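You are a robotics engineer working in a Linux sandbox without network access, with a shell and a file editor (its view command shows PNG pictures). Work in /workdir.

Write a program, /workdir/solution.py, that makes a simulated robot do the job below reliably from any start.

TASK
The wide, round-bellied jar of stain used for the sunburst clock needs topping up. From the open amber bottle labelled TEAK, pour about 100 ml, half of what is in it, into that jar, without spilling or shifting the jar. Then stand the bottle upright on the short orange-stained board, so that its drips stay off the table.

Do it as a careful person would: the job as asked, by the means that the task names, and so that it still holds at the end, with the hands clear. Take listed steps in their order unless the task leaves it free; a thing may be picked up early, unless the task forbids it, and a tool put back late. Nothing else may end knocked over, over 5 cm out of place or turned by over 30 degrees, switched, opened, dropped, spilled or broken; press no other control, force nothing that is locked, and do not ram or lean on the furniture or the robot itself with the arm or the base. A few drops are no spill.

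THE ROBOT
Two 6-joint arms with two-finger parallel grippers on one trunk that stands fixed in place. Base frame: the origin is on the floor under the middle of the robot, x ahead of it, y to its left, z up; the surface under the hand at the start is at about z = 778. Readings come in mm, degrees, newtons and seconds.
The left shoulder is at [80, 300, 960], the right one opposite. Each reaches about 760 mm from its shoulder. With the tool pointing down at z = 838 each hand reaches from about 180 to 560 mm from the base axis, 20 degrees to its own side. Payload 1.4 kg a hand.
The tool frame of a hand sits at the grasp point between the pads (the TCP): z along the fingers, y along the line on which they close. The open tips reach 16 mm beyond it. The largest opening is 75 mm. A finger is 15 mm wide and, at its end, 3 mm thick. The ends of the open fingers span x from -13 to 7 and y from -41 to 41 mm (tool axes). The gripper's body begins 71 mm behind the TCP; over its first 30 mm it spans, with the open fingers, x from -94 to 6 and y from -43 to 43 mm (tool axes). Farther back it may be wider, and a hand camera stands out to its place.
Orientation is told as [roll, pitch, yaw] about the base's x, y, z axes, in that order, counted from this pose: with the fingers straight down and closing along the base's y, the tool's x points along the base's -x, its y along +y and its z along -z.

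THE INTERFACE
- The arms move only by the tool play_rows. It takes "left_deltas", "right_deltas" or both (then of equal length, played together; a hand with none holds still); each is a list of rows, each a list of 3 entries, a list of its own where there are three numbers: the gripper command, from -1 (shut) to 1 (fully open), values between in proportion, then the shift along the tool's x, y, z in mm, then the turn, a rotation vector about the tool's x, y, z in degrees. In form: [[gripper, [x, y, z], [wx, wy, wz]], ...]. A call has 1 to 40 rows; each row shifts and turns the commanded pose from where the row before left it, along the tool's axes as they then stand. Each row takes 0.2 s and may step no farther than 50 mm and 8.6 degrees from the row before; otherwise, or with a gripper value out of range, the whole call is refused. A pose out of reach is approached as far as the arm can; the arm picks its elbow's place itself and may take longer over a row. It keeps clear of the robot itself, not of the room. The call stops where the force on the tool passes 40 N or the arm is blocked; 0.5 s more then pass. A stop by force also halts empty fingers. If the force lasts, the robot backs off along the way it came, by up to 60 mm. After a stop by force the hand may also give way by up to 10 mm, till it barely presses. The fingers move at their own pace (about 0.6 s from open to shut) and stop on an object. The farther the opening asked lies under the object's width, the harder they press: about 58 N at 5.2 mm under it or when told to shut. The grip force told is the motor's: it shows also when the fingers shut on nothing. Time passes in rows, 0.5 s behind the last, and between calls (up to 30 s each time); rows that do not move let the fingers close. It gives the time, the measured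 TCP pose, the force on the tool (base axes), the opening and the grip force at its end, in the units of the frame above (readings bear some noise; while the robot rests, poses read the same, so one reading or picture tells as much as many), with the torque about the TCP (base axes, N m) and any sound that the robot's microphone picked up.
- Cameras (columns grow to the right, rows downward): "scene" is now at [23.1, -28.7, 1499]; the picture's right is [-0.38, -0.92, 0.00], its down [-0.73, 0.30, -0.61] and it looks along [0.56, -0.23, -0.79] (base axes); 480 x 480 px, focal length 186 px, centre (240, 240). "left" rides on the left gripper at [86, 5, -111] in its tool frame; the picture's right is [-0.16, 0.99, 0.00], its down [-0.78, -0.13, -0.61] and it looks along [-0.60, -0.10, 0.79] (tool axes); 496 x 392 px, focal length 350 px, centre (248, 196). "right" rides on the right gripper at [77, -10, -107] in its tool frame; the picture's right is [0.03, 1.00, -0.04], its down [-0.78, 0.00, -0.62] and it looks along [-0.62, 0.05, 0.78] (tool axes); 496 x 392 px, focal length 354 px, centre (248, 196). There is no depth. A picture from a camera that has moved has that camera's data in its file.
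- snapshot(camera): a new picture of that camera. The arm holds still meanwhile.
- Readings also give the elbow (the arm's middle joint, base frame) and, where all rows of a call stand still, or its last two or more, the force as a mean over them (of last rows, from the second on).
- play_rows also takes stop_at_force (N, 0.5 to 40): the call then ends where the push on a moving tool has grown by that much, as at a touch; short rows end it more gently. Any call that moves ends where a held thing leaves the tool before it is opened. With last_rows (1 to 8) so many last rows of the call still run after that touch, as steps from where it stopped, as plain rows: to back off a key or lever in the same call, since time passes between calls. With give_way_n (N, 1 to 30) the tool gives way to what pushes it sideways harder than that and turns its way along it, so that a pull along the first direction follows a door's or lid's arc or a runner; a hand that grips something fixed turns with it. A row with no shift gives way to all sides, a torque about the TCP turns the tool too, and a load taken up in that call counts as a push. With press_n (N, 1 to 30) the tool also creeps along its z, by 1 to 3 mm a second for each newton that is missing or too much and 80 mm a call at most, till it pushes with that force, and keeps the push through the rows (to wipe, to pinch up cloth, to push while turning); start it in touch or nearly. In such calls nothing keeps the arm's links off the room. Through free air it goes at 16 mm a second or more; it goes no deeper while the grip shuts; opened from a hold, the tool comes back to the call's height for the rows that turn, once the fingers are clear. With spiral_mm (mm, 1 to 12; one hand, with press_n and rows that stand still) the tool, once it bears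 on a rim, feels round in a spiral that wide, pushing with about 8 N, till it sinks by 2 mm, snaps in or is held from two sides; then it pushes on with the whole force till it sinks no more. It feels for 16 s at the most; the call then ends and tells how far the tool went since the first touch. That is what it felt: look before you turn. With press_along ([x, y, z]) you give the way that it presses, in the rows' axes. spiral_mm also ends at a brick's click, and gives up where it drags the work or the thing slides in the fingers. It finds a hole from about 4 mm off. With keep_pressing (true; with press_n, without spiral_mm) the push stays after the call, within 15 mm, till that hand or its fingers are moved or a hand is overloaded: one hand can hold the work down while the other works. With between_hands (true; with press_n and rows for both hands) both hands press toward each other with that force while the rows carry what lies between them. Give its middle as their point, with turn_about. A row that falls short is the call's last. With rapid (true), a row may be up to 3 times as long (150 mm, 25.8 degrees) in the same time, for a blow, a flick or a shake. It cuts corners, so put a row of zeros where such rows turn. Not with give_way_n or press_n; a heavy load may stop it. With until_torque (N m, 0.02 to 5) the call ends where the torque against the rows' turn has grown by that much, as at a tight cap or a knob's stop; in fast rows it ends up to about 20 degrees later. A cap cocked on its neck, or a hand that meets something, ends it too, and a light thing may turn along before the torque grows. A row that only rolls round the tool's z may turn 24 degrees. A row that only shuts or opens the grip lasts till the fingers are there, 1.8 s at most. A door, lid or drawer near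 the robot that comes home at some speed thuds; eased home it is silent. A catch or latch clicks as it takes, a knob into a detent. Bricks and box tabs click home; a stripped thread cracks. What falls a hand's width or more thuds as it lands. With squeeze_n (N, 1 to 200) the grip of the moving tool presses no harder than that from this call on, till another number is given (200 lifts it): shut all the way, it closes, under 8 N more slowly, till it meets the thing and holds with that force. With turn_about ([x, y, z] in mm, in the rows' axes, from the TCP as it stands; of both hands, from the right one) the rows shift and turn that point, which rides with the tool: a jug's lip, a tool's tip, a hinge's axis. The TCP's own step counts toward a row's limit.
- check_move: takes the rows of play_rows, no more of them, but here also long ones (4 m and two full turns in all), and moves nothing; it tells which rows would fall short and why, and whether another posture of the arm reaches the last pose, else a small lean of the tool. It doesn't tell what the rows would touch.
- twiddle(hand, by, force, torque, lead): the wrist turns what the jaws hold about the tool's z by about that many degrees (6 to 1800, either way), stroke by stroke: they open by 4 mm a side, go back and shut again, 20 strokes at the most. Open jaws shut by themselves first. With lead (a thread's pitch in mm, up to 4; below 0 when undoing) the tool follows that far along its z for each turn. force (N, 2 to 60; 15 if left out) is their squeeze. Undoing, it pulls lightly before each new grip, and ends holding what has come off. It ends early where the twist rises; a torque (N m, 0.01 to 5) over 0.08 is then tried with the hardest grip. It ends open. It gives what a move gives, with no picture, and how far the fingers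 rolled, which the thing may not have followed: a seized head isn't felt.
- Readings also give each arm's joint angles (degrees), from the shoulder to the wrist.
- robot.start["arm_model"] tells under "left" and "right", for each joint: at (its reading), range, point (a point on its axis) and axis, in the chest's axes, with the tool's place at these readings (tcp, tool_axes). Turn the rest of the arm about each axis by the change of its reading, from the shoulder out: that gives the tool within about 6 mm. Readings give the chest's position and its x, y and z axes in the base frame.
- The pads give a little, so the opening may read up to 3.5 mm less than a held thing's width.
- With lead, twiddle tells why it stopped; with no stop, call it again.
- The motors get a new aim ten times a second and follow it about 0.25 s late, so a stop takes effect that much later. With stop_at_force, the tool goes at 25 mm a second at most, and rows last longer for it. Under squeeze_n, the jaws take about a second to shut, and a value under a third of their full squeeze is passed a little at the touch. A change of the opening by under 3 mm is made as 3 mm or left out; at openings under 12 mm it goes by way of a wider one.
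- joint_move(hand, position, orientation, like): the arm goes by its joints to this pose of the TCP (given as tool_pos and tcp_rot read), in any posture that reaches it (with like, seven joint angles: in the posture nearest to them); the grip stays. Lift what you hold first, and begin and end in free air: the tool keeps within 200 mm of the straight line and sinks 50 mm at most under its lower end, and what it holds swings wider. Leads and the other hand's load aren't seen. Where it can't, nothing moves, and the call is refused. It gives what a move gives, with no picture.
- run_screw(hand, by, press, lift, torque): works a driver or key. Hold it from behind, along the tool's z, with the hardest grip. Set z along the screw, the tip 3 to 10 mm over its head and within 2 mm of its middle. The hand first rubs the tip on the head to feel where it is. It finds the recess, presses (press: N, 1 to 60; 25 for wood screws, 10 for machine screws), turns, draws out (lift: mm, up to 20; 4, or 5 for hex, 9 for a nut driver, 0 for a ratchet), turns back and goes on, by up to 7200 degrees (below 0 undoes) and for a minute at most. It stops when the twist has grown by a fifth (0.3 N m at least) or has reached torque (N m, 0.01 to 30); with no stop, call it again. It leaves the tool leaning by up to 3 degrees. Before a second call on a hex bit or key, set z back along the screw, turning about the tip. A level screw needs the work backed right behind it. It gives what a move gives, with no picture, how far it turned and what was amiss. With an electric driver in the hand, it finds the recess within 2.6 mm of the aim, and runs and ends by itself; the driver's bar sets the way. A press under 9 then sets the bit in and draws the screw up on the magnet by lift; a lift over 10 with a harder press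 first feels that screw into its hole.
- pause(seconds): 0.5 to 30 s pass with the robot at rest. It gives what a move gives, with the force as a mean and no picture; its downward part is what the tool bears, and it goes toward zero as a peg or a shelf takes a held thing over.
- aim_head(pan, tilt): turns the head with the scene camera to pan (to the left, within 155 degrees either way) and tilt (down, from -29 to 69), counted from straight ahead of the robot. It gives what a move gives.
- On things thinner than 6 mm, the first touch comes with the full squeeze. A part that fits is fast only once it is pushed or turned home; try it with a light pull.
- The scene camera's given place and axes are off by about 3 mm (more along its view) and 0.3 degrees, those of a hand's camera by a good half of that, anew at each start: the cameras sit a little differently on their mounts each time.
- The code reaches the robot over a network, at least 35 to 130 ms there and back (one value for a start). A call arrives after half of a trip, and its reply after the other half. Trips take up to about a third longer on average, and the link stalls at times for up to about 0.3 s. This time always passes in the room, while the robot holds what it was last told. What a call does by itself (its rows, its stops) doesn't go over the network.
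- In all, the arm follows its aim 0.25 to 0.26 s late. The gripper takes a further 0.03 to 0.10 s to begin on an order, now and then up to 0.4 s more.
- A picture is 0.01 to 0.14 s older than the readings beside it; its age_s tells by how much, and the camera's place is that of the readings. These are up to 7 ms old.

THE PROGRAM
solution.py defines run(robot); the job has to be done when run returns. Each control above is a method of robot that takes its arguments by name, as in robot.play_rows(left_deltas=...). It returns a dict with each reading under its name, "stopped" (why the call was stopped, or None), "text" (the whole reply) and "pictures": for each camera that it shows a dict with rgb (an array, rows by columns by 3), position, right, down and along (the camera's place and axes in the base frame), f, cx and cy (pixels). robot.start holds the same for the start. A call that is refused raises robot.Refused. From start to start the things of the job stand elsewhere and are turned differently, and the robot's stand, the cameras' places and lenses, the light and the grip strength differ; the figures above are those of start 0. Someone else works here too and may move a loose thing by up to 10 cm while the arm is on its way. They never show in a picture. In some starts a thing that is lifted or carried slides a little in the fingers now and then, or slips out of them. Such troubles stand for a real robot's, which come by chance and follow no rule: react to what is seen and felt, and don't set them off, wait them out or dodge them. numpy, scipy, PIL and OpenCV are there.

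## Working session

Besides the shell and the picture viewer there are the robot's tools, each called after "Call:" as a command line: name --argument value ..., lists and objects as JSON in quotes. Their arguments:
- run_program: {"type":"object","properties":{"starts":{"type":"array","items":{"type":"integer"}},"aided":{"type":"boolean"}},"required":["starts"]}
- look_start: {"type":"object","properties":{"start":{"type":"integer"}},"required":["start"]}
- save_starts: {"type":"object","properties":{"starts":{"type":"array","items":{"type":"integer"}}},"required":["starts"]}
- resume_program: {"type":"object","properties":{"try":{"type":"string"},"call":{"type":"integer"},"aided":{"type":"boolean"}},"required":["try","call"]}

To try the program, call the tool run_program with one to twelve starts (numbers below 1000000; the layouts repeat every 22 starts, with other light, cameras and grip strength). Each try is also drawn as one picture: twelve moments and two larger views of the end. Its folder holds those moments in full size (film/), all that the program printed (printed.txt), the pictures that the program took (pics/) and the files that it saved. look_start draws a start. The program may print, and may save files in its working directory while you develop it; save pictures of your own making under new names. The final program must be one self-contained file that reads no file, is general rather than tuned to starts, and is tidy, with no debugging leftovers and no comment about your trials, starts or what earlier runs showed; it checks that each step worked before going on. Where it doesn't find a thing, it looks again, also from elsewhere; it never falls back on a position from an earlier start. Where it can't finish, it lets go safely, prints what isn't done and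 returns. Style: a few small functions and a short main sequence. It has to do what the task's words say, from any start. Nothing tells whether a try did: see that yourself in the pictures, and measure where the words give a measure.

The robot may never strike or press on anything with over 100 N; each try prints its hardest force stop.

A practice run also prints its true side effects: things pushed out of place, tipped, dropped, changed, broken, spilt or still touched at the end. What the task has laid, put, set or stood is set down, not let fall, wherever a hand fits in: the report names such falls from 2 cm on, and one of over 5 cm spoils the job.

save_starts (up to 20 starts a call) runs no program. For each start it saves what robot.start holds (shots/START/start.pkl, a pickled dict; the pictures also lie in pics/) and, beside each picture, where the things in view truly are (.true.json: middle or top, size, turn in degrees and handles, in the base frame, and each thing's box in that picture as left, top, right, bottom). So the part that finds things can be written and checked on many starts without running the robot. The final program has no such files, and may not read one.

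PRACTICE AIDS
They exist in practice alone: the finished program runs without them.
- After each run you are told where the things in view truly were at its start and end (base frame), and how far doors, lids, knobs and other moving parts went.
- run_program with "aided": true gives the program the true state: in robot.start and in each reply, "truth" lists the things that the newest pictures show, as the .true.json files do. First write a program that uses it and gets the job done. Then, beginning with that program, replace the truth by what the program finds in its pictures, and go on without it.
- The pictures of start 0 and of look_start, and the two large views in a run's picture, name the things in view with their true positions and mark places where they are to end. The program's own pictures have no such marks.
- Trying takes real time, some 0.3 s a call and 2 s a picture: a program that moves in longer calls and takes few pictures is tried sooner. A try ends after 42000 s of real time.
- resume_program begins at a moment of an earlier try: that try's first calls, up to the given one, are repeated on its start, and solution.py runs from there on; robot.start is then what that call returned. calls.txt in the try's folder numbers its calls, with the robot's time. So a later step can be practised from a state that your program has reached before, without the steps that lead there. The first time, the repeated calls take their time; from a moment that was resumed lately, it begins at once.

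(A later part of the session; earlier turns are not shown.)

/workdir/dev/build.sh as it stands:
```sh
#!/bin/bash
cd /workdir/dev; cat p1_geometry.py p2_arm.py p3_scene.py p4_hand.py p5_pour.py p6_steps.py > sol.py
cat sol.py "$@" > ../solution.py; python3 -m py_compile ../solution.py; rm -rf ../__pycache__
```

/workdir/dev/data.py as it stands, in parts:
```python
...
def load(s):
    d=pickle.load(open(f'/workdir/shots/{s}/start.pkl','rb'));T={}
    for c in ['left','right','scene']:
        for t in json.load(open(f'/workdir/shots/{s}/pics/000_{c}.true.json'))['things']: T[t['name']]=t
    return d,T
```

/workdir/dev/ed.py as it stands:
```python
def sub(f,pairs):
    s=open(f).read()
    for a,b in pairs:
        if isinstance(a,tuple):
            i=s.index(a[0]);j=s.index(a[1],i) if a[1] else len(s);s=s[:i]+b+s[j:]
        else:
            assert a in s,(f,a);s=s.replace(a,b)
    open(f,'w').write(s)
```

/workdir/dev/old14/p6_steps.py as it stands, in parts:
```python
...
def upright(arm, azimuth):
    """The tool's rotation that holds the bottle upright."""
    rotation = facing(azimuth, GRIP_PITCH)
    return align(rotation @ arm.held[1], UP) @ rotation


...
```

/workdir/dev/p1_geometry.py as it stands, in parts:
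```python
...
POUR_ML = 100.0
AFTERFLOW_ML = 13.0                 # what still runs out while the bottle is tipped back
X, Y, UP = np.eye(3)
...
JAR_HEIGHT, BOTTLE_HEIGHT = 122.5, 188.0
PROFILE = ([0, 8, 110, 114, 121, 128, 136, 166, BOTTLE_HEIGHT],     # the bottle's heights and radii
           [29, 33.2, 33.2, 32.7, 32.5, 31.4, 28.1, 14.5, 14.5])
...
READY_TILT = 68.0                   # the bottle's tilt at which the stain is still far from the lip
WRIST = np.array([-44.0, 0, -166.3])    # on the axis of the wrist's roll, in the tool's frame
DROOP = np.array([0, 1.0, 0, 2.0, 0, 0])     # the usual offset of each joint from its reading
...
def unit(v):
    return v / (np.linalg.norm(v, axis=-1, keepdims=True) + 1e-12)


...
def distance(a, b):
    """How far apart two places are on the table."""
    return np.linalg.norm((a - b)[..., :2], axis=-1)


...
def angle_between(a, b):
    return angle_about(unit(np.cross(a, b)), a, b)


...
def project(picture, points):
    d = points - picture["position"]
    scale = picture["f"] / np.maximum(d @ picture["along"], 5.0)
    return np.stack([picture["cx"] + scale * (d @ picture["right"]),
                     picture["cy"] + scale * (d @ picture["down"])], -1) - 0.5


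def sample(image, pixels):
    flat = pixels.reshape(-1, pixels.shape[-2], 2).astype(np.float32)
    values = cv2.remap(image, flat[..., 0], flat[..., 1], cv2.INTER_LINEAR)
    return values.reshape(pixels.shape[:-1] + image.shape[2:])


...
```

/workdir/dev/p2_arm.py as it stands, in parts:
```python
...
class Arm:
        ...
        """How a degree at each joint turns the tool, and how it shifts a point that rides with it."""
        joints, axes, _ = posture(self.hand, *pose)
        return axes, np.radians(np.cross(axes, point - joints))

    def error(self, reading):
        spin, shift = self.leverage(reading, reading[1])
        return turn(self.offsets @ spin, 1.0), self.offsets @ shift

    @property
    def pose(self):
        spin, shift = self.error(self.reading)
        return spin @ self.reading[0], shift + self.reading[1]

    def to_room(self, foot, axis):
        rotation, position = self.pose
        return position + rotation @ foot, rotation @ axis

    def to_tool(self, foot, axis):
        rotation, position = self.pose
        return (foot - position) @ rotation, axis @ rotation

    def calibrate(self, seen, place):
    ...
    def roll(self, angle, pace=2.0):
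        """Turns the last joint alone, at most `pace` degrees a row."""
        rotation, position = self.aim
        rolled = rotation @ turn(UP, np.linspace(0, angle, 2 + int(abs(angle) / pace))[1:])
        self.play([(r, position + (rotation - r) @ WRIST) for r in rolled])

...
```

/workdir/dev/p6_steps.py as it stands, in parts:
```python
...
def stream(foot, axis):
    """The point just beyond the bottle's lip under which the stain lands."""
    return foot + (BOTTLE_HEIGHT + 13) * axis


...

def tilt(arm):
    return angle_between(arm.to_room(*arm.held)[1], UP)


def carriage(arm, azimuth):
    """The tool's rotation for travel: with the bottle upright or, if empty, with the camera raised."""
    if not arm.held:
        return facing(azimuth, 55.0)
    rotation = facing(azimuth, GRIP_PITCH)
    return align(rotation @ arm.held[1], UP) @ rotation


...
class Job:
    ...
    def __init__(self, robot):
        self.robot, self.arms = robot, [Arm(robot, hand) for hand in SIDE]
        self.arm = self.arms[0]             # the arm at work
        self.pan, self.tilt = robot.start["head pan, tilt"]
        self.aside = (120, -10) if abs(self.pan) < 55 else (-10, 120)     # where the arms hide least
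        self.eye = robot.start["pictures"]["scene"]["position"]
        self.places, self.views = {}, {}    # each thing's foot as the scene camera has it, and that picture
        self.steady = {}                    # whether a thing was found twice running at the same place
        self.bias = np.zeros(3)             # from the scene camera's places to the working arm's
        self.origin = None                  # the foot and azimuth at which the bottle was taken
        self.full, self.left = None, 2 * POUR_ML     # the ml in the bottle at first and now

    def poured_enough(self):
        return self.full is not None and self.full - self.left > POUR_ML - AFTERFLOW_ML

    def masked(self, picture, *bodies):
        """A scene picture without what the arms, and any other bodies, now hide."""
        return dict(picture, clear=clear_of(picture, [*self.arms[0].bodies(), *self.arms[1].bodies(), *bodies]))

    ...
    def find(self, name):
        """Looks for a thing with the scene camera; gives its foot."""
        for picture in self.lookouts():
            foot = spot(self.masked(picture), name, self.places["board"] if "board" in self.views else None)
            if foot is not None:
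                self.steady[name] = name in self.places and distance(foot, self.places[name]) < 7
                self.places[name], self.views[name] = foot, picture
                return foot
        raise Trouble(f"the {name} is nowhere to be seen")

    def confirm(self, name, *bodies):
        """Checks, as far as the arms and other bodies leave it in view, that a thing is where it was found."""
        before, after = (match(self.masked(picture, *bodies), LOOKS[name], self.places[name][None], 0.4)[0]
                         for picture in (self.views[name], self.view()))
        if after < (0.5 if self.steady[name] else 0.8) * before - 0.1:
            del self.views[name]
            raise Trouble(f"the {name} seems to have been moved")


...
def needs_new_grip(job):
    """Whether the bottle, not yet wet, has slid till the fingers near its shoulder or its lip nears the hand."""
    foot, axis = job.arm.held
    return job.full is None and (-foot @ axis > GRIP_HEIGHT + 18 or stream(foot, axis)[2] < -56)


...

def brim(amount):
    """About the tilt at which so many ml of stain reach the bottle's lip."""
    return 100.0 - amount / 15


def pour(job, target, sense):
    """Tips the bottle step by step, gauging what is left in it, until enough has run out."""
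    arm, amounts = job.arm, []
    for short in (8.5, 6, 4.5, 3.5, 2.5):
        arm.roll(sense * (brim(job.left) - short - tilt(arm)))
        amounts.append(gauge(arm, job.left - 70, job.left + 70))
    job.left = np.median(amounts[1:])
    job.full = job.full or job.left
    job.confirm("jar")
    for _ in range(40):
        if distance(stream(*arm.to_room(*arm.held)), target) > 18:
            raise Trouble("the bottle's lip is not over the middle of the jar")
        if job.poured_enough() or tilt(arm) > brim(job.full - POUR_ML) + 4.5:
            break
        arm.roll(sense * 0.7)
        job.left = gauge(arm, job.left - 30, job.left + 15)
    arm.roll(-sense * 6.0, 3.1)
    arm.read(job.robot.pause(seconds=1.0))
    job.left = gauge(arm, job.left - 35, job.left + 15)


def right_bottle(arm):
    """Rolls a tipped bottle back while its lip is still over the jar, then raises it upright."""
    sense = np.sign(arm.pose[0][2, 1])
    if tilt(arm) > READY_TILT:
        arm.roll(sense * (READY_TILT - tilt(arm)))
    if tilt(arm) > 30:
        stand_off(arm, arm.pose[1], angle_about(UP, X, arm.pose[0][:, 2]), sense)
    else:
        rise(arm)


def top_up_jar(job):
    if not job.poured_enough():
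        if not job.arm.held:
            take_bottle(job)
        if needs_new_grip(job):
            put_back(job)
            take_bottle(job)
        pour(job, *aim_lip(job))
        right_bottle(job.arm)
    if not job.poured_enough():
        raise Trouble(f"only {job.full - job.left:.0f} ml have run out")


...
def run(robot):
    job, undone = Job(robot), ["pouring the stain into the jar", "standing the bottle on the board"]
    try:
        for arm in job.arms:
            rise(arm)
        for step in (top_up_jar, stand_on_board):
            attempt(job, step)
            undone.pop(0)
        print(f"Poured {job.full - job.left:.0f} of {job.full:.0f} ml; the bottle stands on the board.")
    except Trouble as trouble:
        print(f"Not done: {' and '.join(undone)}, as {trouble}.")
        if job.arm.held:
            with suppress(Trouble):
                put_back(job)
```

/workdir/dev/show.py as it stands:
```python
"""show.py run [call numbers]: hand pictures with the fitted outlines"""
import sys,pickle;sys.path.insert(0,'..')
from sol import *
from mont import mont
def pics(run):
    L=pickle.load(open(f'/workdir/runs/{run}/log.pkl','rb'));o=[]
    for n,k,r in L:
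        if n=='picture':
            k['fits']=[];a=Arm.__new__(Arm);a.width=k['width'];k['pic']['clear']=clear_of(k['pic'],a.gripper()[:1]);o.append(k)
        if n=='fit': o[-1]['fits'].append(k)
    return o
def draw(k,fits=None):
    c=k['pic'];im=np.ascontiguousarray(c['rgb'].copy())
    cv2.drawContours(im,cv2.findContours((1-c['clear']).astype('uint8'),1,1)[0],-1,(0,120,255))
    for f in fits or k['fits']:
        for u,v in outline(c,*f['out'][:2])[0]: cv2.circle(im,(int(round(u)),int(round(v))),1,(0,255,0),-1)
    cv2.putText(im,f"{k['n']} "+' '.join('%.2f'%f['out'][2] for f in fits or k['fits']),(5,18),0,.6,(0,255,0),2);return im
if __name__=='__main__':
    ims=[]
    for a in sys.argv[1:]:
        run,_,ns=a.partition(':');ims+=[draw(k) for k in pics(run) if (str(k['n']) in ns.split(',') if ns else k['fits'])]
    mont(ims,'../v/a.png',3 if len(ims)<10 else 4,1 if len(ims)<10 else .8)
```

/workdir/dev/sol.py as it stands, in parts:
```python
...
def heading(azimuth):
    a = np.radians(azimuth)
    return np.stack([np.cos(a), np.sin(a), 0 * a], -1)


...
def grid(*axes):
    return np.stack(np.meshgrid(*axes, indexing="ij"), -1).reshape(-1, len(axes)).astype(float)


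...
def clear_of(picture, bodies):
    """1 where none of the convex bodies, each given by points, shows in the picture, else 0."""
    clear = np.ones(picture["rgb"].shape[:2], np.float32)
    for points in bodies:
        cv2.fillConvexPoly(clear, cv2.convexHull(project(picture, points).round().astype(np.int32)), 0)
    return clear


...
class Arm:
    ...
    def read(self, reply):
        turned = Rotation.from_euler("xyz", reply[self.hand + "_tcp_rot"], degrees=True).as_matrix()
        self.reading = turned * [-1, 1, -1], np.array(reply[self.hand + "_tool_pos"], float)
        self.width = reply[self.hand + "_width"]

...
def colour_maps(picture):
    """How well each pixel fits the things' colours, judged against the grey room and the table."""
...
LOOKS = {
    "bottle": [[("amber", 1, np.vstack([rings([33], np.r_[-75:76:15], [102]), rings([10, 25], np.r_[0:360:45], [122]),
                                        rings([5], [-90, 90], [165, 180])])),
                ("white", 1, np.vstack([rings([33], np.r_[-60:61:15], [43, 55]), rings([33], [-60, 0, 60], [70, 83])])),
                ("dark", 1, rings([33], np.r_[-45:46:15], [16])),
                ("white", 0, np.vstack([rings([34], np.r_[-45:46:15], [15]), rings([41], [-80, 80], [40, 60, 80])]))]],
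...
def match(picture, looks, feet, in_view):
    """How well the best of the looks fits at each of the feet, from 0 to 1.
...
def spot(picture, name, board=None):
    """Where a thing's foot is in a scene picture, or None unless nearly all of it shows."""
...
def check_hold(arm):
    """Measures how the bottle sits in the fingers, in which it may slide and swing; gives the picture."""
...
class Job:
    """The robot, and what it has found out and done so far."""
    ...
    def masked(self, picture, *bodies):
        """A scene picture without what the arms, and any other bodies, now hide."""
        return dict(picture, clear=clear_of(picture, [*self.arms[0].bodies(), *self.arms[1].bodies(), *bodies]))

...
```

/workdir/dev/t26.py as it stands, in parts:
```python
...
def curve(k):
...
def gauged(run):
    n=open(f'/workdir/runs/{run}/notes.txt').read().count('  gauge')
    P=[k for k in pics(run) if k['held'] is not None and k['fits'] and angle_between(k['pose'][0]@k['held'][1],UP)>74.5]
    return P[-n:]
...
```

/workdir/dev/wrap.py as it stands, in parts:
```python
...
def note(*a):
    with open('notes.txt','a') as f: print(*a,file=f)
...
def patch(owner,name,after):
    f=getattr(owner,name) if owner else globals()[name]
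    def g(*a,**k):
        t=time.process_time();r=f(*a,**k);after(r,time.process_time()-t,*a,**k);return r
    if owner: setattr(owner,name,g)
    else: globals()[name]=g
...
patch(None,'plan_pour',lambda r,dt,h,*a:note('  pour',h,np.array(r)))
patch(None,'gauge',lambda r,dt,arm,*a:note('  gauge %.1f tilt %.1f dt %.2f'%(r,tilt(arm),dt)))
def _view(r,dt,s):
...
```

View /workdir/v/a.png

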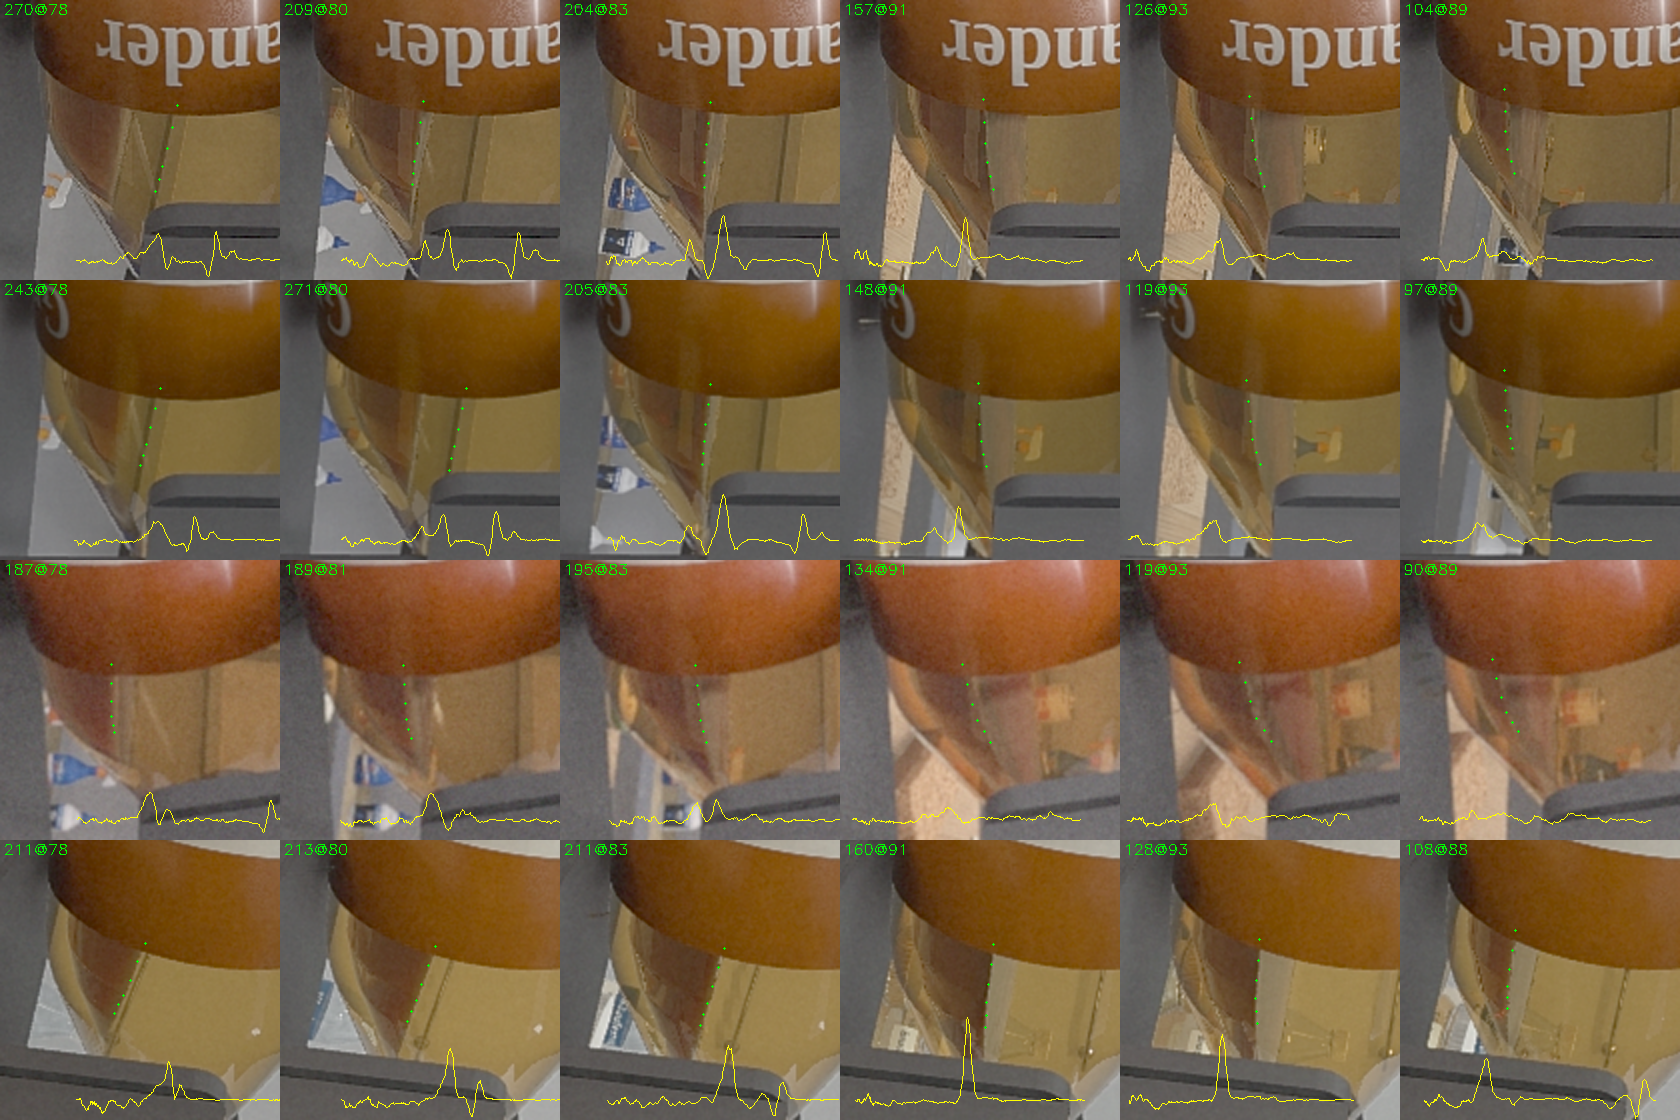

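```bash
cd /workdir/dev; cat > t27.py <<'E'
from t26 import *
import re,os
D={}
for d in sorted(glob.glob('/workdir/runs/01[4-9]*')+glob.glob('/workdir/runs/02*')):
    run=d.split('/')[-1]
    if not os.path.exists(d+'/notes.txt'): continue
    g=[float(a) for a in re.findall(r'gauge (\S+) tilt',open(d+'/notes.txt').read())]
    if len(g)<15: continue
    try:
        P=gauged(run);C=[curve(k) for k in P]
    except Exception as e: print(run,e);continue
    if len(P)!=len(g): print(run,'len');continue
    D[run]=dict(g=np.array(g),t=np.array([k['t'] for k in P]),tilt=np.array([c[3] for c in C]),v=[c[0] for c in C],s=[c[1] for c in C],true=np.array([k['truth'].get('teak stain bottle',{}).get('tilt',np.nan) for k in P]))
pickle.dump(D,open('gauge.pkl','wb'))
for r,d in D.items(): print(r,len(d['g']),'dt %.2f'%np.median(np.diff(d['t'])),'max %.2f'%np.diff(d['t'])[5:-1].max(),'peak',np.round([np.median([np.interp(g,v,s) for g,v,s in zip(d['g'][sl],d['v'][sl],d['s'][sl])]) for sl in (slice(0,8),slice(-5,None))],3))
E
python3 t27.py
```

```text
014_start0 20 dt 1.00 max 1.10 peak [0.062 0.066]
014_start1 21 dt 1.10 max 1.10 peak [0.045 0.032]
014_start3 22 dt 0.90 max 0.90 peak [0.061 0.035]
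014_start4 23 dt 1.00 max 1.00 peak [0.056 0.04 ]
014_start5 21 dt 1.10 max 1.30 peak [0.079 0.037]
014_start8 20 dt 1.00 max 1.10 peak [0.058 0.072]
015_start10 21 dt 0.90 max 1.00 peak [0.043 0.029]
015_start11 21 dt 0.90 max 1.00 peak [0.071 0.046]
015_start13 21 dt 0.90 max 1.20 peak [0.082 0.041]
015_start15 22 dt 0.90 max 0.90 peak [0.078 0.047]
015_start21 21 dt 1.00 max 1.00 peak [0.041 0.034]
015_start4 23 dt 1.00 max 1.10 peak [0.057 0.038]
015_start6 22 dt 0.90 max 1.10 peak [0.066 0.075]
015_start9 21 dt 1.00 max 1.00 peak [0.082 0.093]
016_start0 21 dt 0.90 max 1.00 peak [0.051 0.034]
016_start13 19 dt 0.90 max 1.00 peak [0.08  0.078]
016_start2 21 dt 1.05 max 1.10 peak [0.051 0.029]
016_start3 24 dt 0.80 max 0.90 peak [0.057 0.051]
016_start4 23 dt 0.95 max 1.00 peak [0.046 0.038]
016_start5 21 dt 1.00 max 1.20 peak [0.065 0.048]
016_start6 19 dt 0.80 max 0.90 peak [0.07 0.07]
017_start100 20 dt 0.80 max 0.90 peak [0.09  0.051]
017_start102 20 dt 0.90 max 1.00 peak [0.064 0.03 ]
017_start104 20 dt 0.90 max 0.90 peak [0.037 0.021]
017_start105 21 dt 0.90 max 1.00 peak [0.046 0.024]
017_start106 24 dt 0.80 max 1.10 peak [0.098 0.056]
017_start107 21 dt 0.85 max 0.90 peak [0.037 0.024]
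017_start108 21 dt 0.80 max 0.90 peak [0.053 0.023]
017_start111 21 dt 0.90 max 0.90 peak [0.05  0.022]
017_start117 22 dt 0.90 max 1.10 peak [0.055 0.031]
017_start118 20 dt 1.00 max 1.10 peak [0.06  0.031]
017_start135 22 dt 0.90 max 0.90 peak [0.059 0.065]
017_start137 21 dt 0.90 max 1.00 peak [0.045 0.034]
```

```bash
cd /workdir/dev; cat > t28.py <<'E'
import pickle,numpy as np
from scipy.optimize import least_squares
np.set_printoptions(precision=2,suppress=True,linewidth=220)
D=pickle.load(open('gauge.pkl','rb'))
def sim(d,V0,dl,G,usetime,mode):
    k,p,tau,extra=G;V=V0;o=[];T=d['tilt'].copy();dt=np.r_[1,np.diff(d['t'])] if usetime else np.ones(len(T))
    T[-1]=T[-2];dt[-1]=extra
    if mode[1]: p=mode[1]
    for t,h in zip(T,dt):
        cap=200*np.exp(-(t-85-dl)/tau) if mode[0]=='e' else 200-(t-85-dl)*tau
        V=V-h*k*10*(max(V-cap,0)/30)**p;o.append(V)
    return np.array(o)
R=list(D)
for usetime in (0,1):
  for mode in (('e',0),('l',0),('l',1),('l',1.5),('e',1.5)):
    f=lambda x:np.concatenate([(sim(D[r],*x[4+2*i:6+2*i],x[:4],usetime,mode)-D[r]['g'])[1:] for i,r in enumerate(R)])
    x=least_squares(f,np.r_[1,1.5,12,.6,np.tile([200,0],len(R))],loss='soft_l1',f_scale=2,max_nfev=30).x
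    e=f(x);print(usetime,mode,x[:4],'mad',np.median(abs(e)).round(2),'p95',np.percentile(abs(e),95).round(1),'V0',x[4::2].mean().round(),x[4::2].std().round(1),'dl',x[5::2].mean().round(2),x[5::2].std().round(2),'corr',np.corrcoef(x[4::2],x[5::2])[0,1].round(2))
    if mode==('l',1) and not usetime:
        for i,r in enumerate(R):
            s=sim(D[r],*x[4+2*i:6+2*i],x[:4],usetime,mode);print(r,x[4+2*i:6+2*i],'terr %.1f'%np.nanmean(D[r]['tilt']-D[r]['true']),'poured %.0f'%(s[0]-s[-1]),(D[r]['g']-s).round().astype(int))
E
python3 t28.py
```

```text
0 ('e', 0) [0.4  1.04 5.59 1.38] mad 1.68 p95 8.2 V0 199.0 3.1 dl 1.79 0.51 corr -0.3
0 ('l', 0) [ 0.43  1.4  16.38  0.94] mad 1.24 p95 4.5 V0 198.0 7.9 dl 0.79 0.53 corr -0.47
0 ('l', 1) [  0.56 -79.37  17.54   0.85] mad 1.23 p95 4.6 V0 198.0 7.9 dl 1.28 0.55 corr -0.51
014_start0 [209.8    0.66] terr -0.1 poured 110 [ 5  6 -1  2 -2 -2 -1  1  4 -3  2  2 -1  1 -3 -4 -1 -1  1  4]
014_start1 [200.9    0.78] terr 0.4 poured 111 [73  2 -2 -2 -2  1 -1  1  1  3  5  4  3  5 -1 -5 -1 -3  0  1 -2]
014_start3 [189.63   1.47] terr 1.3 poured 99 [-1  7  3  0  1 -2 -2 -3  1 -2  1 -2  0 -3  2  0 -1  1  1  0  1 -1]
014_start4 [201.94   1.91] terr 1.2 poured 103 [-13  -1   1   1   1   1  -1   0  -1  -3   0   1   1   3   2  -1  -2  -2   0  -1   3  -1   0]
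014_start5 [198.06   0.53] terr 0.4 poured 110 [-2  2  4  0 -1 -1  0 -2  3  2 -1 -2 -1 -2  0  0 -2 -1  2  5  4]
014_start8 [203.35   0.63] terr -0.1 poured 104 [ 5  5  3  1 -1 -3 -1 -2 -2  1  0  1  2 -2  0  0  0 -3  0  4]
015_start10 [199.15   1.55] terr 0.7 poured 97 [50 -9  3  1 -1  0  1  0  1 -1 -2 -1  0  0  3  2  1 -1  0 -1 -1]
015_start11 [202.35   1.26] terr 0.4 poured 103 [ 7  6  4 -1 -3 -3 -4  0  1  2  0  1  1  3 -1 -3 -3 -1  2  1  0]
015_start13 [195.92   1.3 ] terr 0.8 poured 96 [ -4  -1   3   1  -1   0  -1  -1   0   2   4   4  -3 -10  -2   1   1   2   0   0  -2]
015_start15 [199.78   2.18] terr 1.2 poured 104 [-4  2  1  0  1 -1  1  1 -1 -1 -1  0 -1 -1 -2 -2  0  1  1  3  3 -2]
015_start21 [200.12   1.36] terr 0.5 poured 97 [-7 -3 -1 -1  1  1 -1  0  0  4  1  2  1  0 -1  2 -4 -2 -1  0  0]
015_start4 [199.78   2.12] terr 1.4 poured 104 [ -9  -2   2   1 -12  -2   0   0  -2   1   3   2   0   3   1  -1   1  -1  -2   1  -3   0   0]
015_start6 [210.12   1.12] terr -0.5 poured 101 [-21 -14   4   1   4   1  -1   0  -1  -1  -2  -1   0   0   0  -2   0   2   0  -1   0   2]
015_start9 [190.58   0.95] terr 0.9 poured 96 [-6  4  3  7 -1 -2  0  0 -2 -2  0 -2 -2 -1 -1  2  0  2  3  0 -1]
016_start0 [203.08   1.73] terr 0.6 poured 99 [-2  3  8  6 -1 -2 -2  0 -1 -1 -2 -3 -1  0  2  3  1  0 -1 -1  0]
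016_start13 [209.89   0.9 ] terr -0.2 poured 102 [ 1  3  1  1 -2 -5 -5  0  1  0  2  3  2  0  0 -5  0 -1  0]
016_start2 [197.81   1.21] terr 0.8 poured 105 [-6 -6  0  0  0  1  0  1  0  3  1 -1  0  1  1 -2 -3  0  1  2 -5]
016_start3 [171.1    2.63] terr 3.0 poured 95 [ 7  2  6  1 -1 -1  1  1  0  0 -1 -1 -1 -3 -3 -1  0 -1  0 -1 -1  2  2  1]
016_start4 [196.94   2.26] terr 1.5 poured 101 [-6 -7  0 -1  0  0  2  0  2 -1  0  1  0 -1  0  0 -1  1  1 -1  1  2 -1]
016_start5 [198.36   1.08] terr 0.7 poured 101 [-8 -1  0  0  0  0 -1 -3  2  1  3  3  4  2  2  1 -4 -3 -2  0 -2]
016_start6 [210.59   0.63] terr -0.7 poured 109 [ 3  5  0  1 -1  0 -5  0  1  0  0 -2  0 -3  0  0  2 -1  3]
017_start100 [203.44   1.2 ] terr 0.1 poured 99 [-2  2  2  0  0 -3 -2 -6 -1  3  3  1  4  2  0  1  0 -2 -2 -6]
017_start102 [203.35   1.03] terr 0.2 poured 96 [66  6  2  1 -1  0 -1 -1 -2  0 -1  1  2  0  0 -1  0  1  1 -4]
017_start104 [194.46   0.61] terr 0.3 poured 104 [-7 -6  0  1  0  0 -1  0  2  2  1 -2  0 -3 -8 -3  0  8  2  0]
017_start105 [194.47   0.6 ] terr 0.0 poured 104 [-11  -1   4   0   2   0  -5   0  -2  -1   3   2   1  -3  -2  -6  -1   0   1   1   2]
017_start106 [180.2    2.17] terr 2.0 poured 105 [ 5  0 -1  2  1  2  1 -2 -3  0  1  0  1 -2 -4 -1  0 -2 -2 -1  3  2  2  3]
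017_start107 [193.54   1.07] terr 0.6 poured 101 [-7  2  5  1  1 -1 -2  0 -2 -1  0 -1 -1 -1 -1 -1 -1  1  2  2  3]
017_start108 [198.19   1.19] terr 0.5 poured 106 [-6  4 -2  1 -1 -2 -1  2  0  0  1  0  2  0  0  0 -4 -2  1  4 -1]
017_start111 [200.65   1.37] terr 0.5 poured 100 [-7 -3  1  1 -1 -1 -2 -1  3  2  3  2  1  0  0  2 -1 -2 -1  0 -1]
017_start117 [192.81   1.57] terr 1.3 poured 97 [-2  1  3  0  0 -1  0 -2 -1  0  3 -1  0  1  0  0  2  0 -1 -3 -1  2]
017_start118 [204.06   0.55] terr -0.0 poured 107 [39 65  3  1 -3 -2 -3 -1  2 -1  5  2  0 -1 -1  1 -2  3 -2  0]
017_start135 [194.38   1.19] terr 0.6 poured 107 [ 5  4  3  1  1 -2  1 -2 -2 -2 -1  0  0 -2 -2 -1  0  0  0  2  3  3]
017_start137 [192.9    1.47] terr 1.3 poured 95 [-9  2  1  0  0 -2 -1 -1  0 -3  0  1 -1  4  3  3  4 -1 -2 -1 -4]
0 ('l', 1.5) [   0.41 -302.78   16.11    0.97] mad 1.24 p95 4.5 V0 198.0 7.9 dl 0.72 0.53 corr -0.46
0 ('e', 1.5) [0.26 1.5  5.77 1.61] mad 1.49 p95 5.6 V0 198.0 6.7 dl 1.53 0.54 corr -0.46
1 ('e', 0) [0.4  1.09 5.45 1.29] mad 1.34 p95 5.6 V0 198.0 6.8 dl 1.8 0.56 corr -0.46
1 ('l', 0) [ 0.67  0.96 17.24  0.78] mad 1.21 p95 4.4 V0 198.0 7.9 dl 1.39 0.54 corr -0.45
1 ('l', 1) [ 0.66 68.42 17.1   0.78] mad 1.21 p95 4.4 V0 198.0 7.9 dl 1.35 0.53 corr -0.45
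1 ('l', 1.5) [  0.45 -11.82  16.16   0.85] mad 1.25 p95 4.4 V0 198.0 7.9 dl 0.71 0.52 corr -0.42
1 ('e', 1.5) [0.28 1.5  5.71 1.49] mad 1.36 p95 5.4 V0 198.0 7.1 dl 1.54 0.54 corr -0.43/workdir/dev/t28.py:11: RuntimeWarning: divide by zero encountered in scalar power
  V=V-h*k*10*(max(V-cap,0)/30)**p;o.append(V)
/workdir/dev/t28.py:11: RuntimeWarning: overflow encountered in scalar power
  V=V-h*k*10*(max(V-cap,0)/30)**p;o.append(V)
/workdir/dev/t28.py:11: RuntimeWarning: overflow encountered in scalar multiply
  V=V-h*k*10*(max(V-cap,0)/30)**p;o.append(V)
```

```bash
cd /workdir/dev; cat > t29.py <<'E'
import pickle,numpy as np
from sol import grid,gaussian_filter1d
np.set_printoptions(precision=2,suppress=True,linewidth=220)
D=pickle.load(open('gauge.pkl','rb'))
def track(d,S,gain=60,sm=3,sat=.05):
    more,lean,rate=grid(np.r_[-50:50],np.r_[-4:4:.1],np.r_[.15:.24:.02]).T
    full=left=200+more;merit=-((more/12)**2+lean**2+((rate-.19)/.03)**2)/2;o=[];tp=0
    for t,v,s in zip(d['tilt'],d['v'],S):
        left=left-rate*np.maximum(left-17.5*(97.7+lean-max(t,tp)),0);tp=t
        s=gaussian_filter1d(s,sm) if sm else s
        merit=merit+gain*np.interp(left,v,sat*np.tanh(s/sat));i=merit.argmax();o.append((full[i]-left[i],full[i],lean[i],rate[i]))
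    return np.array(o)
def old(d,S):
    a=[];o=[];left=200
    for i,(v,s) in enumerate(zip(d['v'],S)):
        lo,hi=(130,270) if i<5 else (left-30,left+15)
        g=v[np.argmax(s-(v<lo)-(v>hi))];a.append(g)
        if i==4: full=left=np.median(a[1:])
        if i>4: left=g
        o.append(full-left if i>=4 else 0)
    return np.array(o)
if __name__=='__main__':
  ref={}
  for r,d in D.items():
    o=track(d,d['s']);ref[r]=o[:,0];print(r,o[-1],'old %.0f'%old(d,d['s'])[-1],o[6:,0].round().astype(int))
  rng=np.random.default_rng(0);R=list(D)
  for name,kw in [('old',None),('base',{}),('sm0',dict(sm=0)),('nosat',dict(sat=9)),('nosat sm0',dict(sat=9,sm=0)),('g30',dict(gain=30,sat=9)),('g15',dict(gain=15,sat=9)),('g150',dict(gain=150))]:
    rng=np.random.default_rng(0);out=[]
    for weak,clut in ((1,0),(.5,1),(.25,1),(0,1)):
      E=[]
      for r,d in D.items():
        for rep in range(3 if clut else 1):
            lines=[(rng.uniform(60,260),rng.uniform(-6,22),rng.uniform(-.04,.04)) for _ in range(6)]
            S=[weak*s+clut*(gaussian_filter1d(rng.normal(0,.015,len(s)),3)+sum(a*np.exp(-((v-c-m*(t-89))/4)**2/2) for c,m,a in lines)) for t,v,s in zip(d['tilt'],d['v'],d['s'])]
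            E.append((old(d,S) if kw is None else track(d,S,**kw)[:,0])[-2]-ref[r][-2])
      out.append('%.1f/%.0f/%d%%'%(np.median(np.abs(E)),np.abs(E).max(),100*np.mean(np.abs(E)>15)))
    print(name,*out)
E
python3 t29.py
```

```text
014_start0 [111.71 210.    -0.6    0.19] old 106 [  0   2   5  14  21  29  38  47  57  68  79  90 102 112]
014_start1 [112.41 200.    -0.2    0.21] old 112 [  0   0   2   6  11  18  26  35  45  57  67  78  92 103 112]
014_start3 [101.22 190.     0.2    0.19] old 102 [  0   0   0   2   5  10  16  23  31  38  48  59  70  81  92 101]
014_start4 [102.88 201.     0.7    0.19] old 104 [  0   0   0   2   4   7  10  17  24  34  42  52  62  72  83  94 103]
014_start5 [111.65 199.    -1.     0.17] old 107 [  0   0   1   5  12  19  27  37  47  57  67  79  91 101 112]
014_start8 [104.78 203.    -0.6    0.19] old 102 [  0   1   6  11  18  26  31  42  52  63  74  86  97 105]
015_start10 [ 98.49 199.     0.3    0.19] old 98 [ 0  0  1  4  8 13 20 27 37 46 57 67 78 89 98]
015_start11 [104.37 202.     0.     0.19] old 104 [  0   0   1   4  11  18  25  32  41  52  63  73  84  95 104]
015_start13 [ 98.08 196.     0.     0.19] old 98 [ 0  0  0  2  5 11 20 31 40 48 58 68 79 89 98]
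015_start15 [103.02 199.     0.7    0.17] old 106 [  0   0   2   4   6  12  18  25  34  44  52  62  72  84  93 103]
015_start21 [ 98.23 200.     0.4    0.21] old 96 [ 0  0  1  2  6 12 19 27 36 45 56 70 80 89 98]
015_start4 [105.86 199.     0.8    0.19] old 103 [  0   0   1   2   2   6  11  16  24  33  42  51  61  72  85  97 106]
015_start6 [101.88 210.    -0.1    0.19] old 101 [  0   0   0   1   5  10  16  21  30  40  49  57  68  80  92 102]
015_start9 [ 96.24 191.    -0.2    0.19] old 100 [ 0  0  0  2  6 13 19 25 34 44 55 67 76 87 96]
016_start0 [100.07 203.     0.5    0.19] old 103 [  0   0   2   6  11  17  23  30  38  47  57  67  80  91 100]
016_start13 [102.21 209.    -0.3    0.19] old 103 [  1   4   8  15  21  27  36  47  59  69  81  93 102]
016_start2 [107.71 199.     0.     0.19] old 110 [  0   0   2   5  10  19  26  34  45  55  66  76  87  98 108]
016_start3 [ 96.22 172.     1.1    0.17] old 95 [ 0  0  0  1  3  4  7 11 15 20 27 35 43 53 64 76 88 96]
016_start4 [103.34 197.     1.     0.19] old 103 [  0   0   0   3   4   6  11  18  26  34  42  52  62  72  83  94 103]
016_start5 [102.   198.     0.1    0.21] old 103 [  0   0   0   4   8  15  22  32  40  50  62  73  85  94 102]
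016_start6 [110.62 210.    -0.6    0.19] old 107 [  2   5   9  16  23  32  41  53  64  74  86 100 111]
017_start100 [100.17 203.     0.2    0.21] old 106 [  0   1   4   8  13  19  27  36  44  55  67  79  90 100]
017_start102 [ 96.75 203.    -0.2    0.19] old 101 [ 0  0  2  7 13 19 27 35 46 56 67 78 88 97]
017_start104 [106.14 195.    -0.6    0.19] old 104 [  0   0   3   8  15  23  32  41  52  63  73  84  97 106]
017_start105 [104.45 194.    -0.6    0.19] old 103 [  0   0   1   6  10  17  24  33  43  54  65  76  85  96 104]
017_start106 [106.56 182.     0.7    0.17] old 102 [  0   0   0   1   4   6   9  16  23  30  37  46  55  66  76  88  99 107]
017_start107 [103.55 194.    -0.2    0.19] old 100 [  0   0   1   4   9  16  24  31  40  50  62  72  82  94 104]
017_start108 [106.5  198.     0.     0.19] old 107 [  0   0   1   5  10  16  24  33  42  51  63  74  85  96 107]
017_start111 [101.64 201.     0.4    0.21] old 101 [  0   0   0   2   6  12  21  29  39  49  59  73  84  92 102]
017_start117 [ 98.46 192.     0.3    0.19] old 96 [ 0  0  0  2  5 10 15 22 30 39 49 58 69 80 90 98]
017_start118 [106.3  202.    -0.4    0.21] old 108 [  0   0   3  10  15  23  31  43  52  62  74  85  97 106]
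017_start135 [107.95 195.    -0.3    0.17] old 106 [  0   0   1   4   8  13  20  28  37  46  56  65  76  88  98 108]
017_start137 [ 96.8  193.     0.5    0.21] old 99 [ 0  0  0  2  4  9 15 21 30 39 47 61 74 86 97]
old 1.5/5/0% 25.8/206/61% 72.7/197/84% 93.7/208/94%
base 0.0/0/0% 0.9/8/0% 1.8/59/5% 16.4/70/53%
sm0 0.9/3/0% 0.9/6/0% 1.6/59/6% 17.2/70/57%
nosat 0.4/3/0% 0.9/8/0% 1.8/62/7% 17.6/70/56%
nosat sm0 0.9/4/0% 1.1/6/0% 1.7/64/7% 16.7/70/59%
g30 0.0/3/0% 0.9/7/0% 1.6/59/3% 11.0/66/39%
g15 0.0/3/0% 0.9/7/0% 1.8/31/5% 10.0/51/31%
g150 0.0/3/0% 0.9/27/1% 1.8/84/9% 23.2/87/66%
```

```bash
cd /workdir/dev; mkdir -p old17; cp p?_*.py wrap.py old17/; cat > p5_pour.py <<'E'


def levels(arm):
    """Amounts in ml, and how clearly the tilted bottle shows the stain's surface at the level of each.

    Above the label, the stain's light surface is seen to meet its dark side.
    """
    picture = check_hold(arm)
    (foot, axis), up = arm.held, UP @ arm.pose[0]
    upper = unit(up - (up @ axis) * axis)
    near = np.cross(axis, upper)
    near *= np.sign(near @ (picture["position"] - foot))
    z = np.arange(3.5, BOTTLE_HEIGHT)
    heights = (np.arange(-25, 8, 0.1)[:, None] - (z - 120) * (up @ axis)) / (up @ upper)
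    bore = np.interp(z, *PROFILE) - 1.5
    wetted = 2 * np.arccos(np.clip(-heights / bore, -1, 1))
    amounts = (wetted - np.sin(wetted)) @ bore ** 2 / 2000
    shown = (z > 112) & (z < 134)
    z, heights = z[shown], heights[:, shown]
    widths = np.sqrt(np.maximum(np.interp(z, [123, 140], [27, 19]) ** 2 - heights ** 2, 0))
    edges = foot + z[:, None] * axis + heights[..., None] * upper + widths[..., None] * near
    light = sample(np.log(picture["rgb"][..., 1].astype(np.float32) + 5), project(picture, edges))
    return amounts, np.median(gaussian_filter1d(light, 5, axis=0, order=1), 1)


class Gauge:
    """Tells how much has run out of the bottle as it is tipped step by step.

    It follows many possible courses, which differ in the fill, the error of the tilt and the rate of
    flow, and trusts the one that agrees best with the levels in all pictures so far.
    """

    def __init__(self):
        more, self.lean, faster = grid(np.r_[-50:50], np.r_[-4:4:0.1], np.r_[-2:3]).T
        self.full = self.left = 2 * POUR_ML + more
        self.rate = 0.19 + 0.02 * faster        # the share of what stands over the lip that a step drains
        self.merit = -((more / 12) ** 2 + self.lean ** 2 + (faster / 1.5) ** 2) / 60
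        self.poured = self.tilt = 0.0

    def read(self, arm):
        amounts, clearness = levels(arm)
        capacity = ML_PER_DEGREE * (EMPTY_TILT + self.lean - max(self.tilt, arm.tilt))
        self.left = self.left - self.rate * np.maximum(self.left - capacity, 0)
        self.merit += np.interp(self.left, amounts, clearness)
        self.poured, self.tilt = (self.full - self.left)[self.merit.argmax()], arm.tilt

    def enough(self):
        return self.poured > POUR_ML - AFTERFLOW_ML
E
python3 - <<'E'
from ed import sub
sub('p1_geometry.py',[("AFTERFLOW_ML = 13.0 ","AFTERFLOW_ML = 14.0 "),
("WRIST = np","EMPTY_TILT, ML_PER_DEGREE = 97.7, 17.5      # what the nearly level bottle keeps back at a tilt\nWRIST = np")])
sub('p2_arm.py',[("""    def to_room(self""","""    @property
    def tilt(self):
        \"\"\"How far the held bottle leans from upright.\"\"\"
        return angle_between(self.to_room(*self.held)[1], UP)

    def to_room(self""")])
sub('p6_steps.py',[(("def tilt(arm):","def carriage"),""),("tilt(arm)","arm.tilt"),
(("        self.full, self.left = None","    def masked"),"        self.gauge = Gauge()\n\n"),
("job.full is None and (","job.gauge.poured < 1 and ("),
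(("def brim(amount)","def right_bottle"),'''def pour(job, target, sense):
    """Tips the bottle step by step until enough has run out or its lip strays from the target."""
    arm, gauge = job.arm, job.gauge
    brim = EMPTY_TILT - (2 * POUR_ML - gauge.poured) / ML_PER_DEGREE
    for short in (8, 5.5, 4, 3, 2):
        arm.roll(sense * (brim - short - arm.tilt))
        gauge.read(arm)
    job.confirm("jar")
    for _ in range(40):
        if gauge.enough() or distance(stream(*arm.to_room(*arm.held)), target) > 18:
            break
        arm.roll(sense * 0.7)
        gauge.read(arm)
    arm.roll(-sense * 6.0, 3.1)
    arm.read(job.robot.pause(seconds=1.0))
    gauge.read(arm)


'''),
("job.poured_enough()","job.gauge.enough()"),
("only {job.full - job.left:.0f} ml","only {job.gauge.poured:.0f} ml"),
("Poured {job.full - job.left:.0f} of {job.full:.0f} ml;","Poured about {job.gauge.poured:.0f} ml;"),
("# whether a thing was found twice running at the same place","# how many times running a thing was found again at its place"),
("""                self.steady[name] = name in self.places and distance(foot, self.places[name]) < 7
""","""                stayed = name in self.places and distance(foot, self.places[name]) < 7
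                self.steady[name] = self.steady[name] + 1 if stayed else 0
"""),
("if after < (0.5 if self.steady[name] else 0.8) * before - 0.1:","if before - after > 0.26 + 0.2 * self.steady[name]:"),
])
sub('wrap.py',[("patch(None,'gauge',lambda r,dt,arm,*a:note('  gauge %.1f tilt %.1f dt %.2f'%(r,tilt(arm),dt)))",
"patch(Gauge,'read',lambda r,dt,g,arm:note('  gauge %.1f tilt %.1f poured %.0f full %.0f lean %.1f rate %.2f merit %.2f dt %.2f'%(g.left[g.merit.argmax()],arm.tilt,g.poured,*[a[g.merit.argmax()] for a in (g.full,g.lean,g.rate,g.merit)],dt)))")])
E
./build.sh wrap.py; grep -h "confirm" ../runs/01[5-7]*/notes.txt | awk '{d=$5-$6; n[$3]++; if(d>0.15) print $3,$5,$6,d}' | sort | column -c 200
```

```text
bash: column: command not found
```

```bash
cd /workdir/runs; grep "confirm" 01[5-7]*/notes.txt | awk '{d=$5-$6; if(d>0.17) print $3,substr($1,1,12),$5,$6,d}' | sort | paste - - -; grep -h "confirm jar" 01[5-7]*/notes.txt | awk '{printf "%s/%s ",$5,$6}'
```

```text
board 015_start13/ 0.88 0.67 0.21	board 016_start2/n 0.89 0.34 0.55	board 016_start3/n 0.88 0.37 0.51
board 016_start3/n 0.91 0.72 0.19	board 016_start3/n 0.92 0.53 0.39	board 016_start3/n 0.92 0.53 0.39
board 016_start3/n 0.92 0.71 0.21	board 016_start3/n 0.93 0.73 0.2	board 016_start5/n 0.49 0.01 0.48
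board 017_start135 0.52 0.35 0.17	board 017_start135 0.81 0.61 0.2	board 017_start137 0.20 0.00 0.2
board 017_start137 0.20 0.00 0.2	board 017_start137 0.22 0.00 0.22	bottle 016_start2/n 0.67 0.00 0.67
bottle 016_start3/n 0.79 0.00 0.79	bottle 016_start5/n 0.58 0.09 0.49	
0.83/0.83 0.89/0.88 0.91/0.90 0.92/0.92 0.94/0.95 0.96/0.97 0.97/0.96 0.98/0.96 0.95/0.95 0.96/0.96 0.86/0.88 0.89/0.89 0.95/0.96 0.96/0.96 0.97/0.96 0.97/0.94 0.95/0.96 0.96/0.95 0.88/0.87 0.88/0.88 0.96/0.96 0.26/0.27 0.92/0.90 0.93/0.91 0.94/0.95 0.94/0.93 0.87/0.87 0.87/0.86 0.89/0.87 0.96/0.95 0.98/0.98 0.96/0.95 0.96/0.97 0.97/0.97 0.97/0.97 0.87/0.87 0.89/0.90 0.94/0.94 0.95/0.95 0.90/0.90 0.90/0.90 0.83/0.85 0.82/0.82 0.90/0.92 0.93/0.93 0.86/0.86 0.89/0.90 0.92/0.93 0.94/0.93 0.94/0.94 0.95/0.94 0.93/0.93 0.95/0.95 0.94/0.94 0.93/0.92 0.92/0.92 0.92/0.93 
```

```bash
cd /workdir/dev; cat > t30.py <<'E'
import pickle,glob
from sol import *
np.set_printoptions(precision=2,suppress=True,linewidth=220)
out={n:[] for n in LOOKS}
for s in range(22):
    st=pickle.load(open(f'/workdir/shots/{s}/start.pkl','rb'));p=st['pictures']['scene'];p=dict(p,maps=colour_maps(p));p['clear']=clear_of(p,[])
    for n in LOOKS:
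        f=spot(p,n)
        if f is None: continue
        b=match(p,LOOKS[n],f[None],.4)[0]
        out[n].append([b-match(p,LOOKS[n],f+r*heading(np.r_[0:360:20.]),.4) for r in (10,15,20,25,30,40,60)])
for n,o in out.items():
    o=np.array(o);print(n,'min',o.min((0,2)),'p10',np.percentile(o,10,axis=(0,2)),'med',np.median(o,(0,2)))
E
python3 t30.py
```

```text
bottle min [0.07 0.22 0.37 0.38 0.4  0.42 0.41] p10 [0.3  0.42 0.48 0.52 0.53 0.54 0.57] med [0.45 0.56 0.6  0.63 0.65 0.67 0.67]
jar min [0.01 0.02 0.04 0.04 0.01 0.1  0.31] p10 [0.05 0.09 0.18 0.26 0.29 0.36 0.46] med [0.12 0.23 0.31 0.37 0.4  0.46 0.55]
board min [0.14 0.22 0.27 0.26 0.34 0.34 0.41] p10 [0.24 0.3  0.36 0.4  0.43 0.45 0.5 ] med [0.33 0.41 0.46 0.5  0.53 0.54 0.59]
```

```bash
cd /workdir/dev; cat t11.py | head -30; cat > t31.py <<'E'
import pickle,glob
from sol import *
np.set_printoptions(precision=2,suppress=True,linewidth=220)
for s in range(22):
    st=pickle.load(open(f'/workdir/shots/{s}/start.pkl','rb'));p=st['pictures']['scene'];p=dict(p,maps=colour_maps(p))
    class R: start=st
    J=Job(R);p=J.masked(p)
    f=spot(p,'jar')
    if f is None: continue
    b=match(p,LOOKS['jar'],f[None],.4)[0]
    d=np.array([b-match(p,LOOKS['jar'],f+r*heading(np.r_[0:360:20.]),.4) for r in (10,15,20,25,30,40,60)])
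    print(s,f[:2],'%.2f'%b,d.min(1),d.argmin(1)*20)
E
python3 t31.py
```

```text
from show import *
import glob,re
np.set_printoptions(precision=2,suppress=True,linewidth=220)
class Fake:
    def __init__(s,d): s.start=d
def scenes(run):
    L=pickle.load(open(f'/workdir/runs/{run}/log.pkl','rb'));job=Job(Fake(L[0][2]));n=0;o=[]
    for name,k,r in L[1:]:
        if name=='picture':
            a=[a for a in job.arms if a.hand==k['hand']][0];a.held=k['held']
        if not r: continue
        n+=1
        for a in job.arms:
            if a.hand+'_tcp_rot' in r:
                a.read(r)
                if a.width>70:a.held=None
        if name=='snapshot' and k['camera']=='scene':
            p=r['pictures']['scene'];p=dict(p,maps=colour_maps(p),clear=clear_of(p,[b for a in job.arms for b in a.bodies()]),n=n,tilt=max([tilt(a) for a in job.arms if a.held]+[-1]),truth=r.get('truth'));o.append(p)
    return o
if __name__=='__main__':
  ims=[]
  for d in sorted(glob.glob('/workdir/runs/014*')):
    run=d.split('/')[-1];S=scenes(run)
    for p in S:
        j=spot(p,'jar')
        if j is not None and p['tilt']<0: jar=j
        if p['tilt']>50:
            im=np.ascontiguousarray(p['rgb'].copy());cv2.drawContours(im,cv2.findContours((1-p['clear']).astype('uint8'),1,1)[0],-1,(0,120,255))
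            u,v=project(p,jar+60*UP).astype(int);ims.append(cv2.resize(im[max(v-70,0):v+70,max(u-70,0):u+70],None,fx=3,fy=3,interpolation=cv2.INTER_CUBIC))
  mont(ims,'../v/a.png',3,1)
0 [644.5   9.4] 0.87 [0.04 0.05 0.07 0.12 0.13 0.29 0.41] [ 40 180 180 200 200 200 180]
1 [647. -37.] 0.96 [0.05 0.08 0.18 0.28 0.29 0.37 0.5 ] [180 180 160 160 160 160 180]
2 [652.5  -6.9] 0.89 [0.02 0.07 0.18 0.26 0.24 0.28 0.41] [240 240 260 280 200 200 200]
3 [ 91.2 919.4] 0.94 [0.07 0.11 0.15 0.26 0.28 0.29 0.44] [260 260 260 280 280 260 280]
4 [655.   16.9] 0.85 [0.01 0.02 0.06 0.12 0.14 0.27 0.4 ] [ 20 200 200 200 200 200 180]
5 [498.7 771.2] 0.96 [0.1  0.21 0.29 0.34 0.34 0.36 0.46] [240 260 220 220 240 240 240]
6 [ 138.7 -896.8] 0.96 [0.07 0.13 0.27 0.34 0.37 0.36 0.49] [300  80  80  80 100 100 280]
7 [702.4  17.5] 0.89 [0.02 0.06 0.12 0.22 0.23 0.36 0.42] [180  20  20 200 200 180 180]
8 [661.8  53.1] 0.86 [0.01 0.02 0.08 0.13 0.13 0.29 0.4 ] [340 200 180 200 200 200 180]
9 [681.8  56.9] 0.95 [0.06 0.17 0.29 0.3  0.25 0.4  0.48] [ 40 180 180 180 180 200   0]
10 [676.7  75.1] 0.82 [0.02 0.02 0.04 0.04 0.01 0.1  0.31] [160 180 180 180 180 180 180]
11 [718.8 -27.6] 0.89 [0.04 0.02 0.09 0.2  0.16 0.3  0.4 ] [180 180 180 180 180 180 180]
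12 [694.3 -28.1] 0.95 [0.11 0.11 0.18 0.32 0.29 0.37 0.48] [200 180 180 200 200 180 180]
13 [710.   44.2] 0.94 [0.07 0.11 0.19 0.31 0.32 0.34 0.45] [180 200 200 200 200 180 180]
14 [673.2 -16.7] 0.91 [0.05 0.07 0.13 0.2  0.22 0.36 0.45] [160 180 180 160 180 200 180]
15 [724.4 -56.3] 0.95 [0.08 0.17 0.27 0.32 0.31 0.4  0.46] [ 20 180 180 160 180 160   0]
16 [695.1  25.1] 0.88 [0.05 0.04 0.08 0.2  0.21 0.3  0.41] [180 180 180 200 180 180 180]
17 [682.5  80. ] 0.92 [0.09 0.1  0.16 0.25 0.24 0.31 0.44] [320 200 200 180 180 200 200]
18 [593.7   2.5] 0.92 [0.02 0.08 0.19 0.27 0.33 0.41 0.46] [  0   0   0   0   0 160   0]
19 [698.1 -44.9] 0.92 [0.12 0.14 0.26 0.31 0.32 0.35 0.45] [220 200 180 200 180 180   0]
20 [643.1  44.5] 0.92 [0.05 0.09 0.2  0.23 0.27 0.37 0.46] [340 340   0 200 200 200   0]
21 [737.5  16.9] 0.94 [0.04 0.09 0.19 0.3  0.33 0.32 0.45] [180 180 200 180 180 180 180]
```

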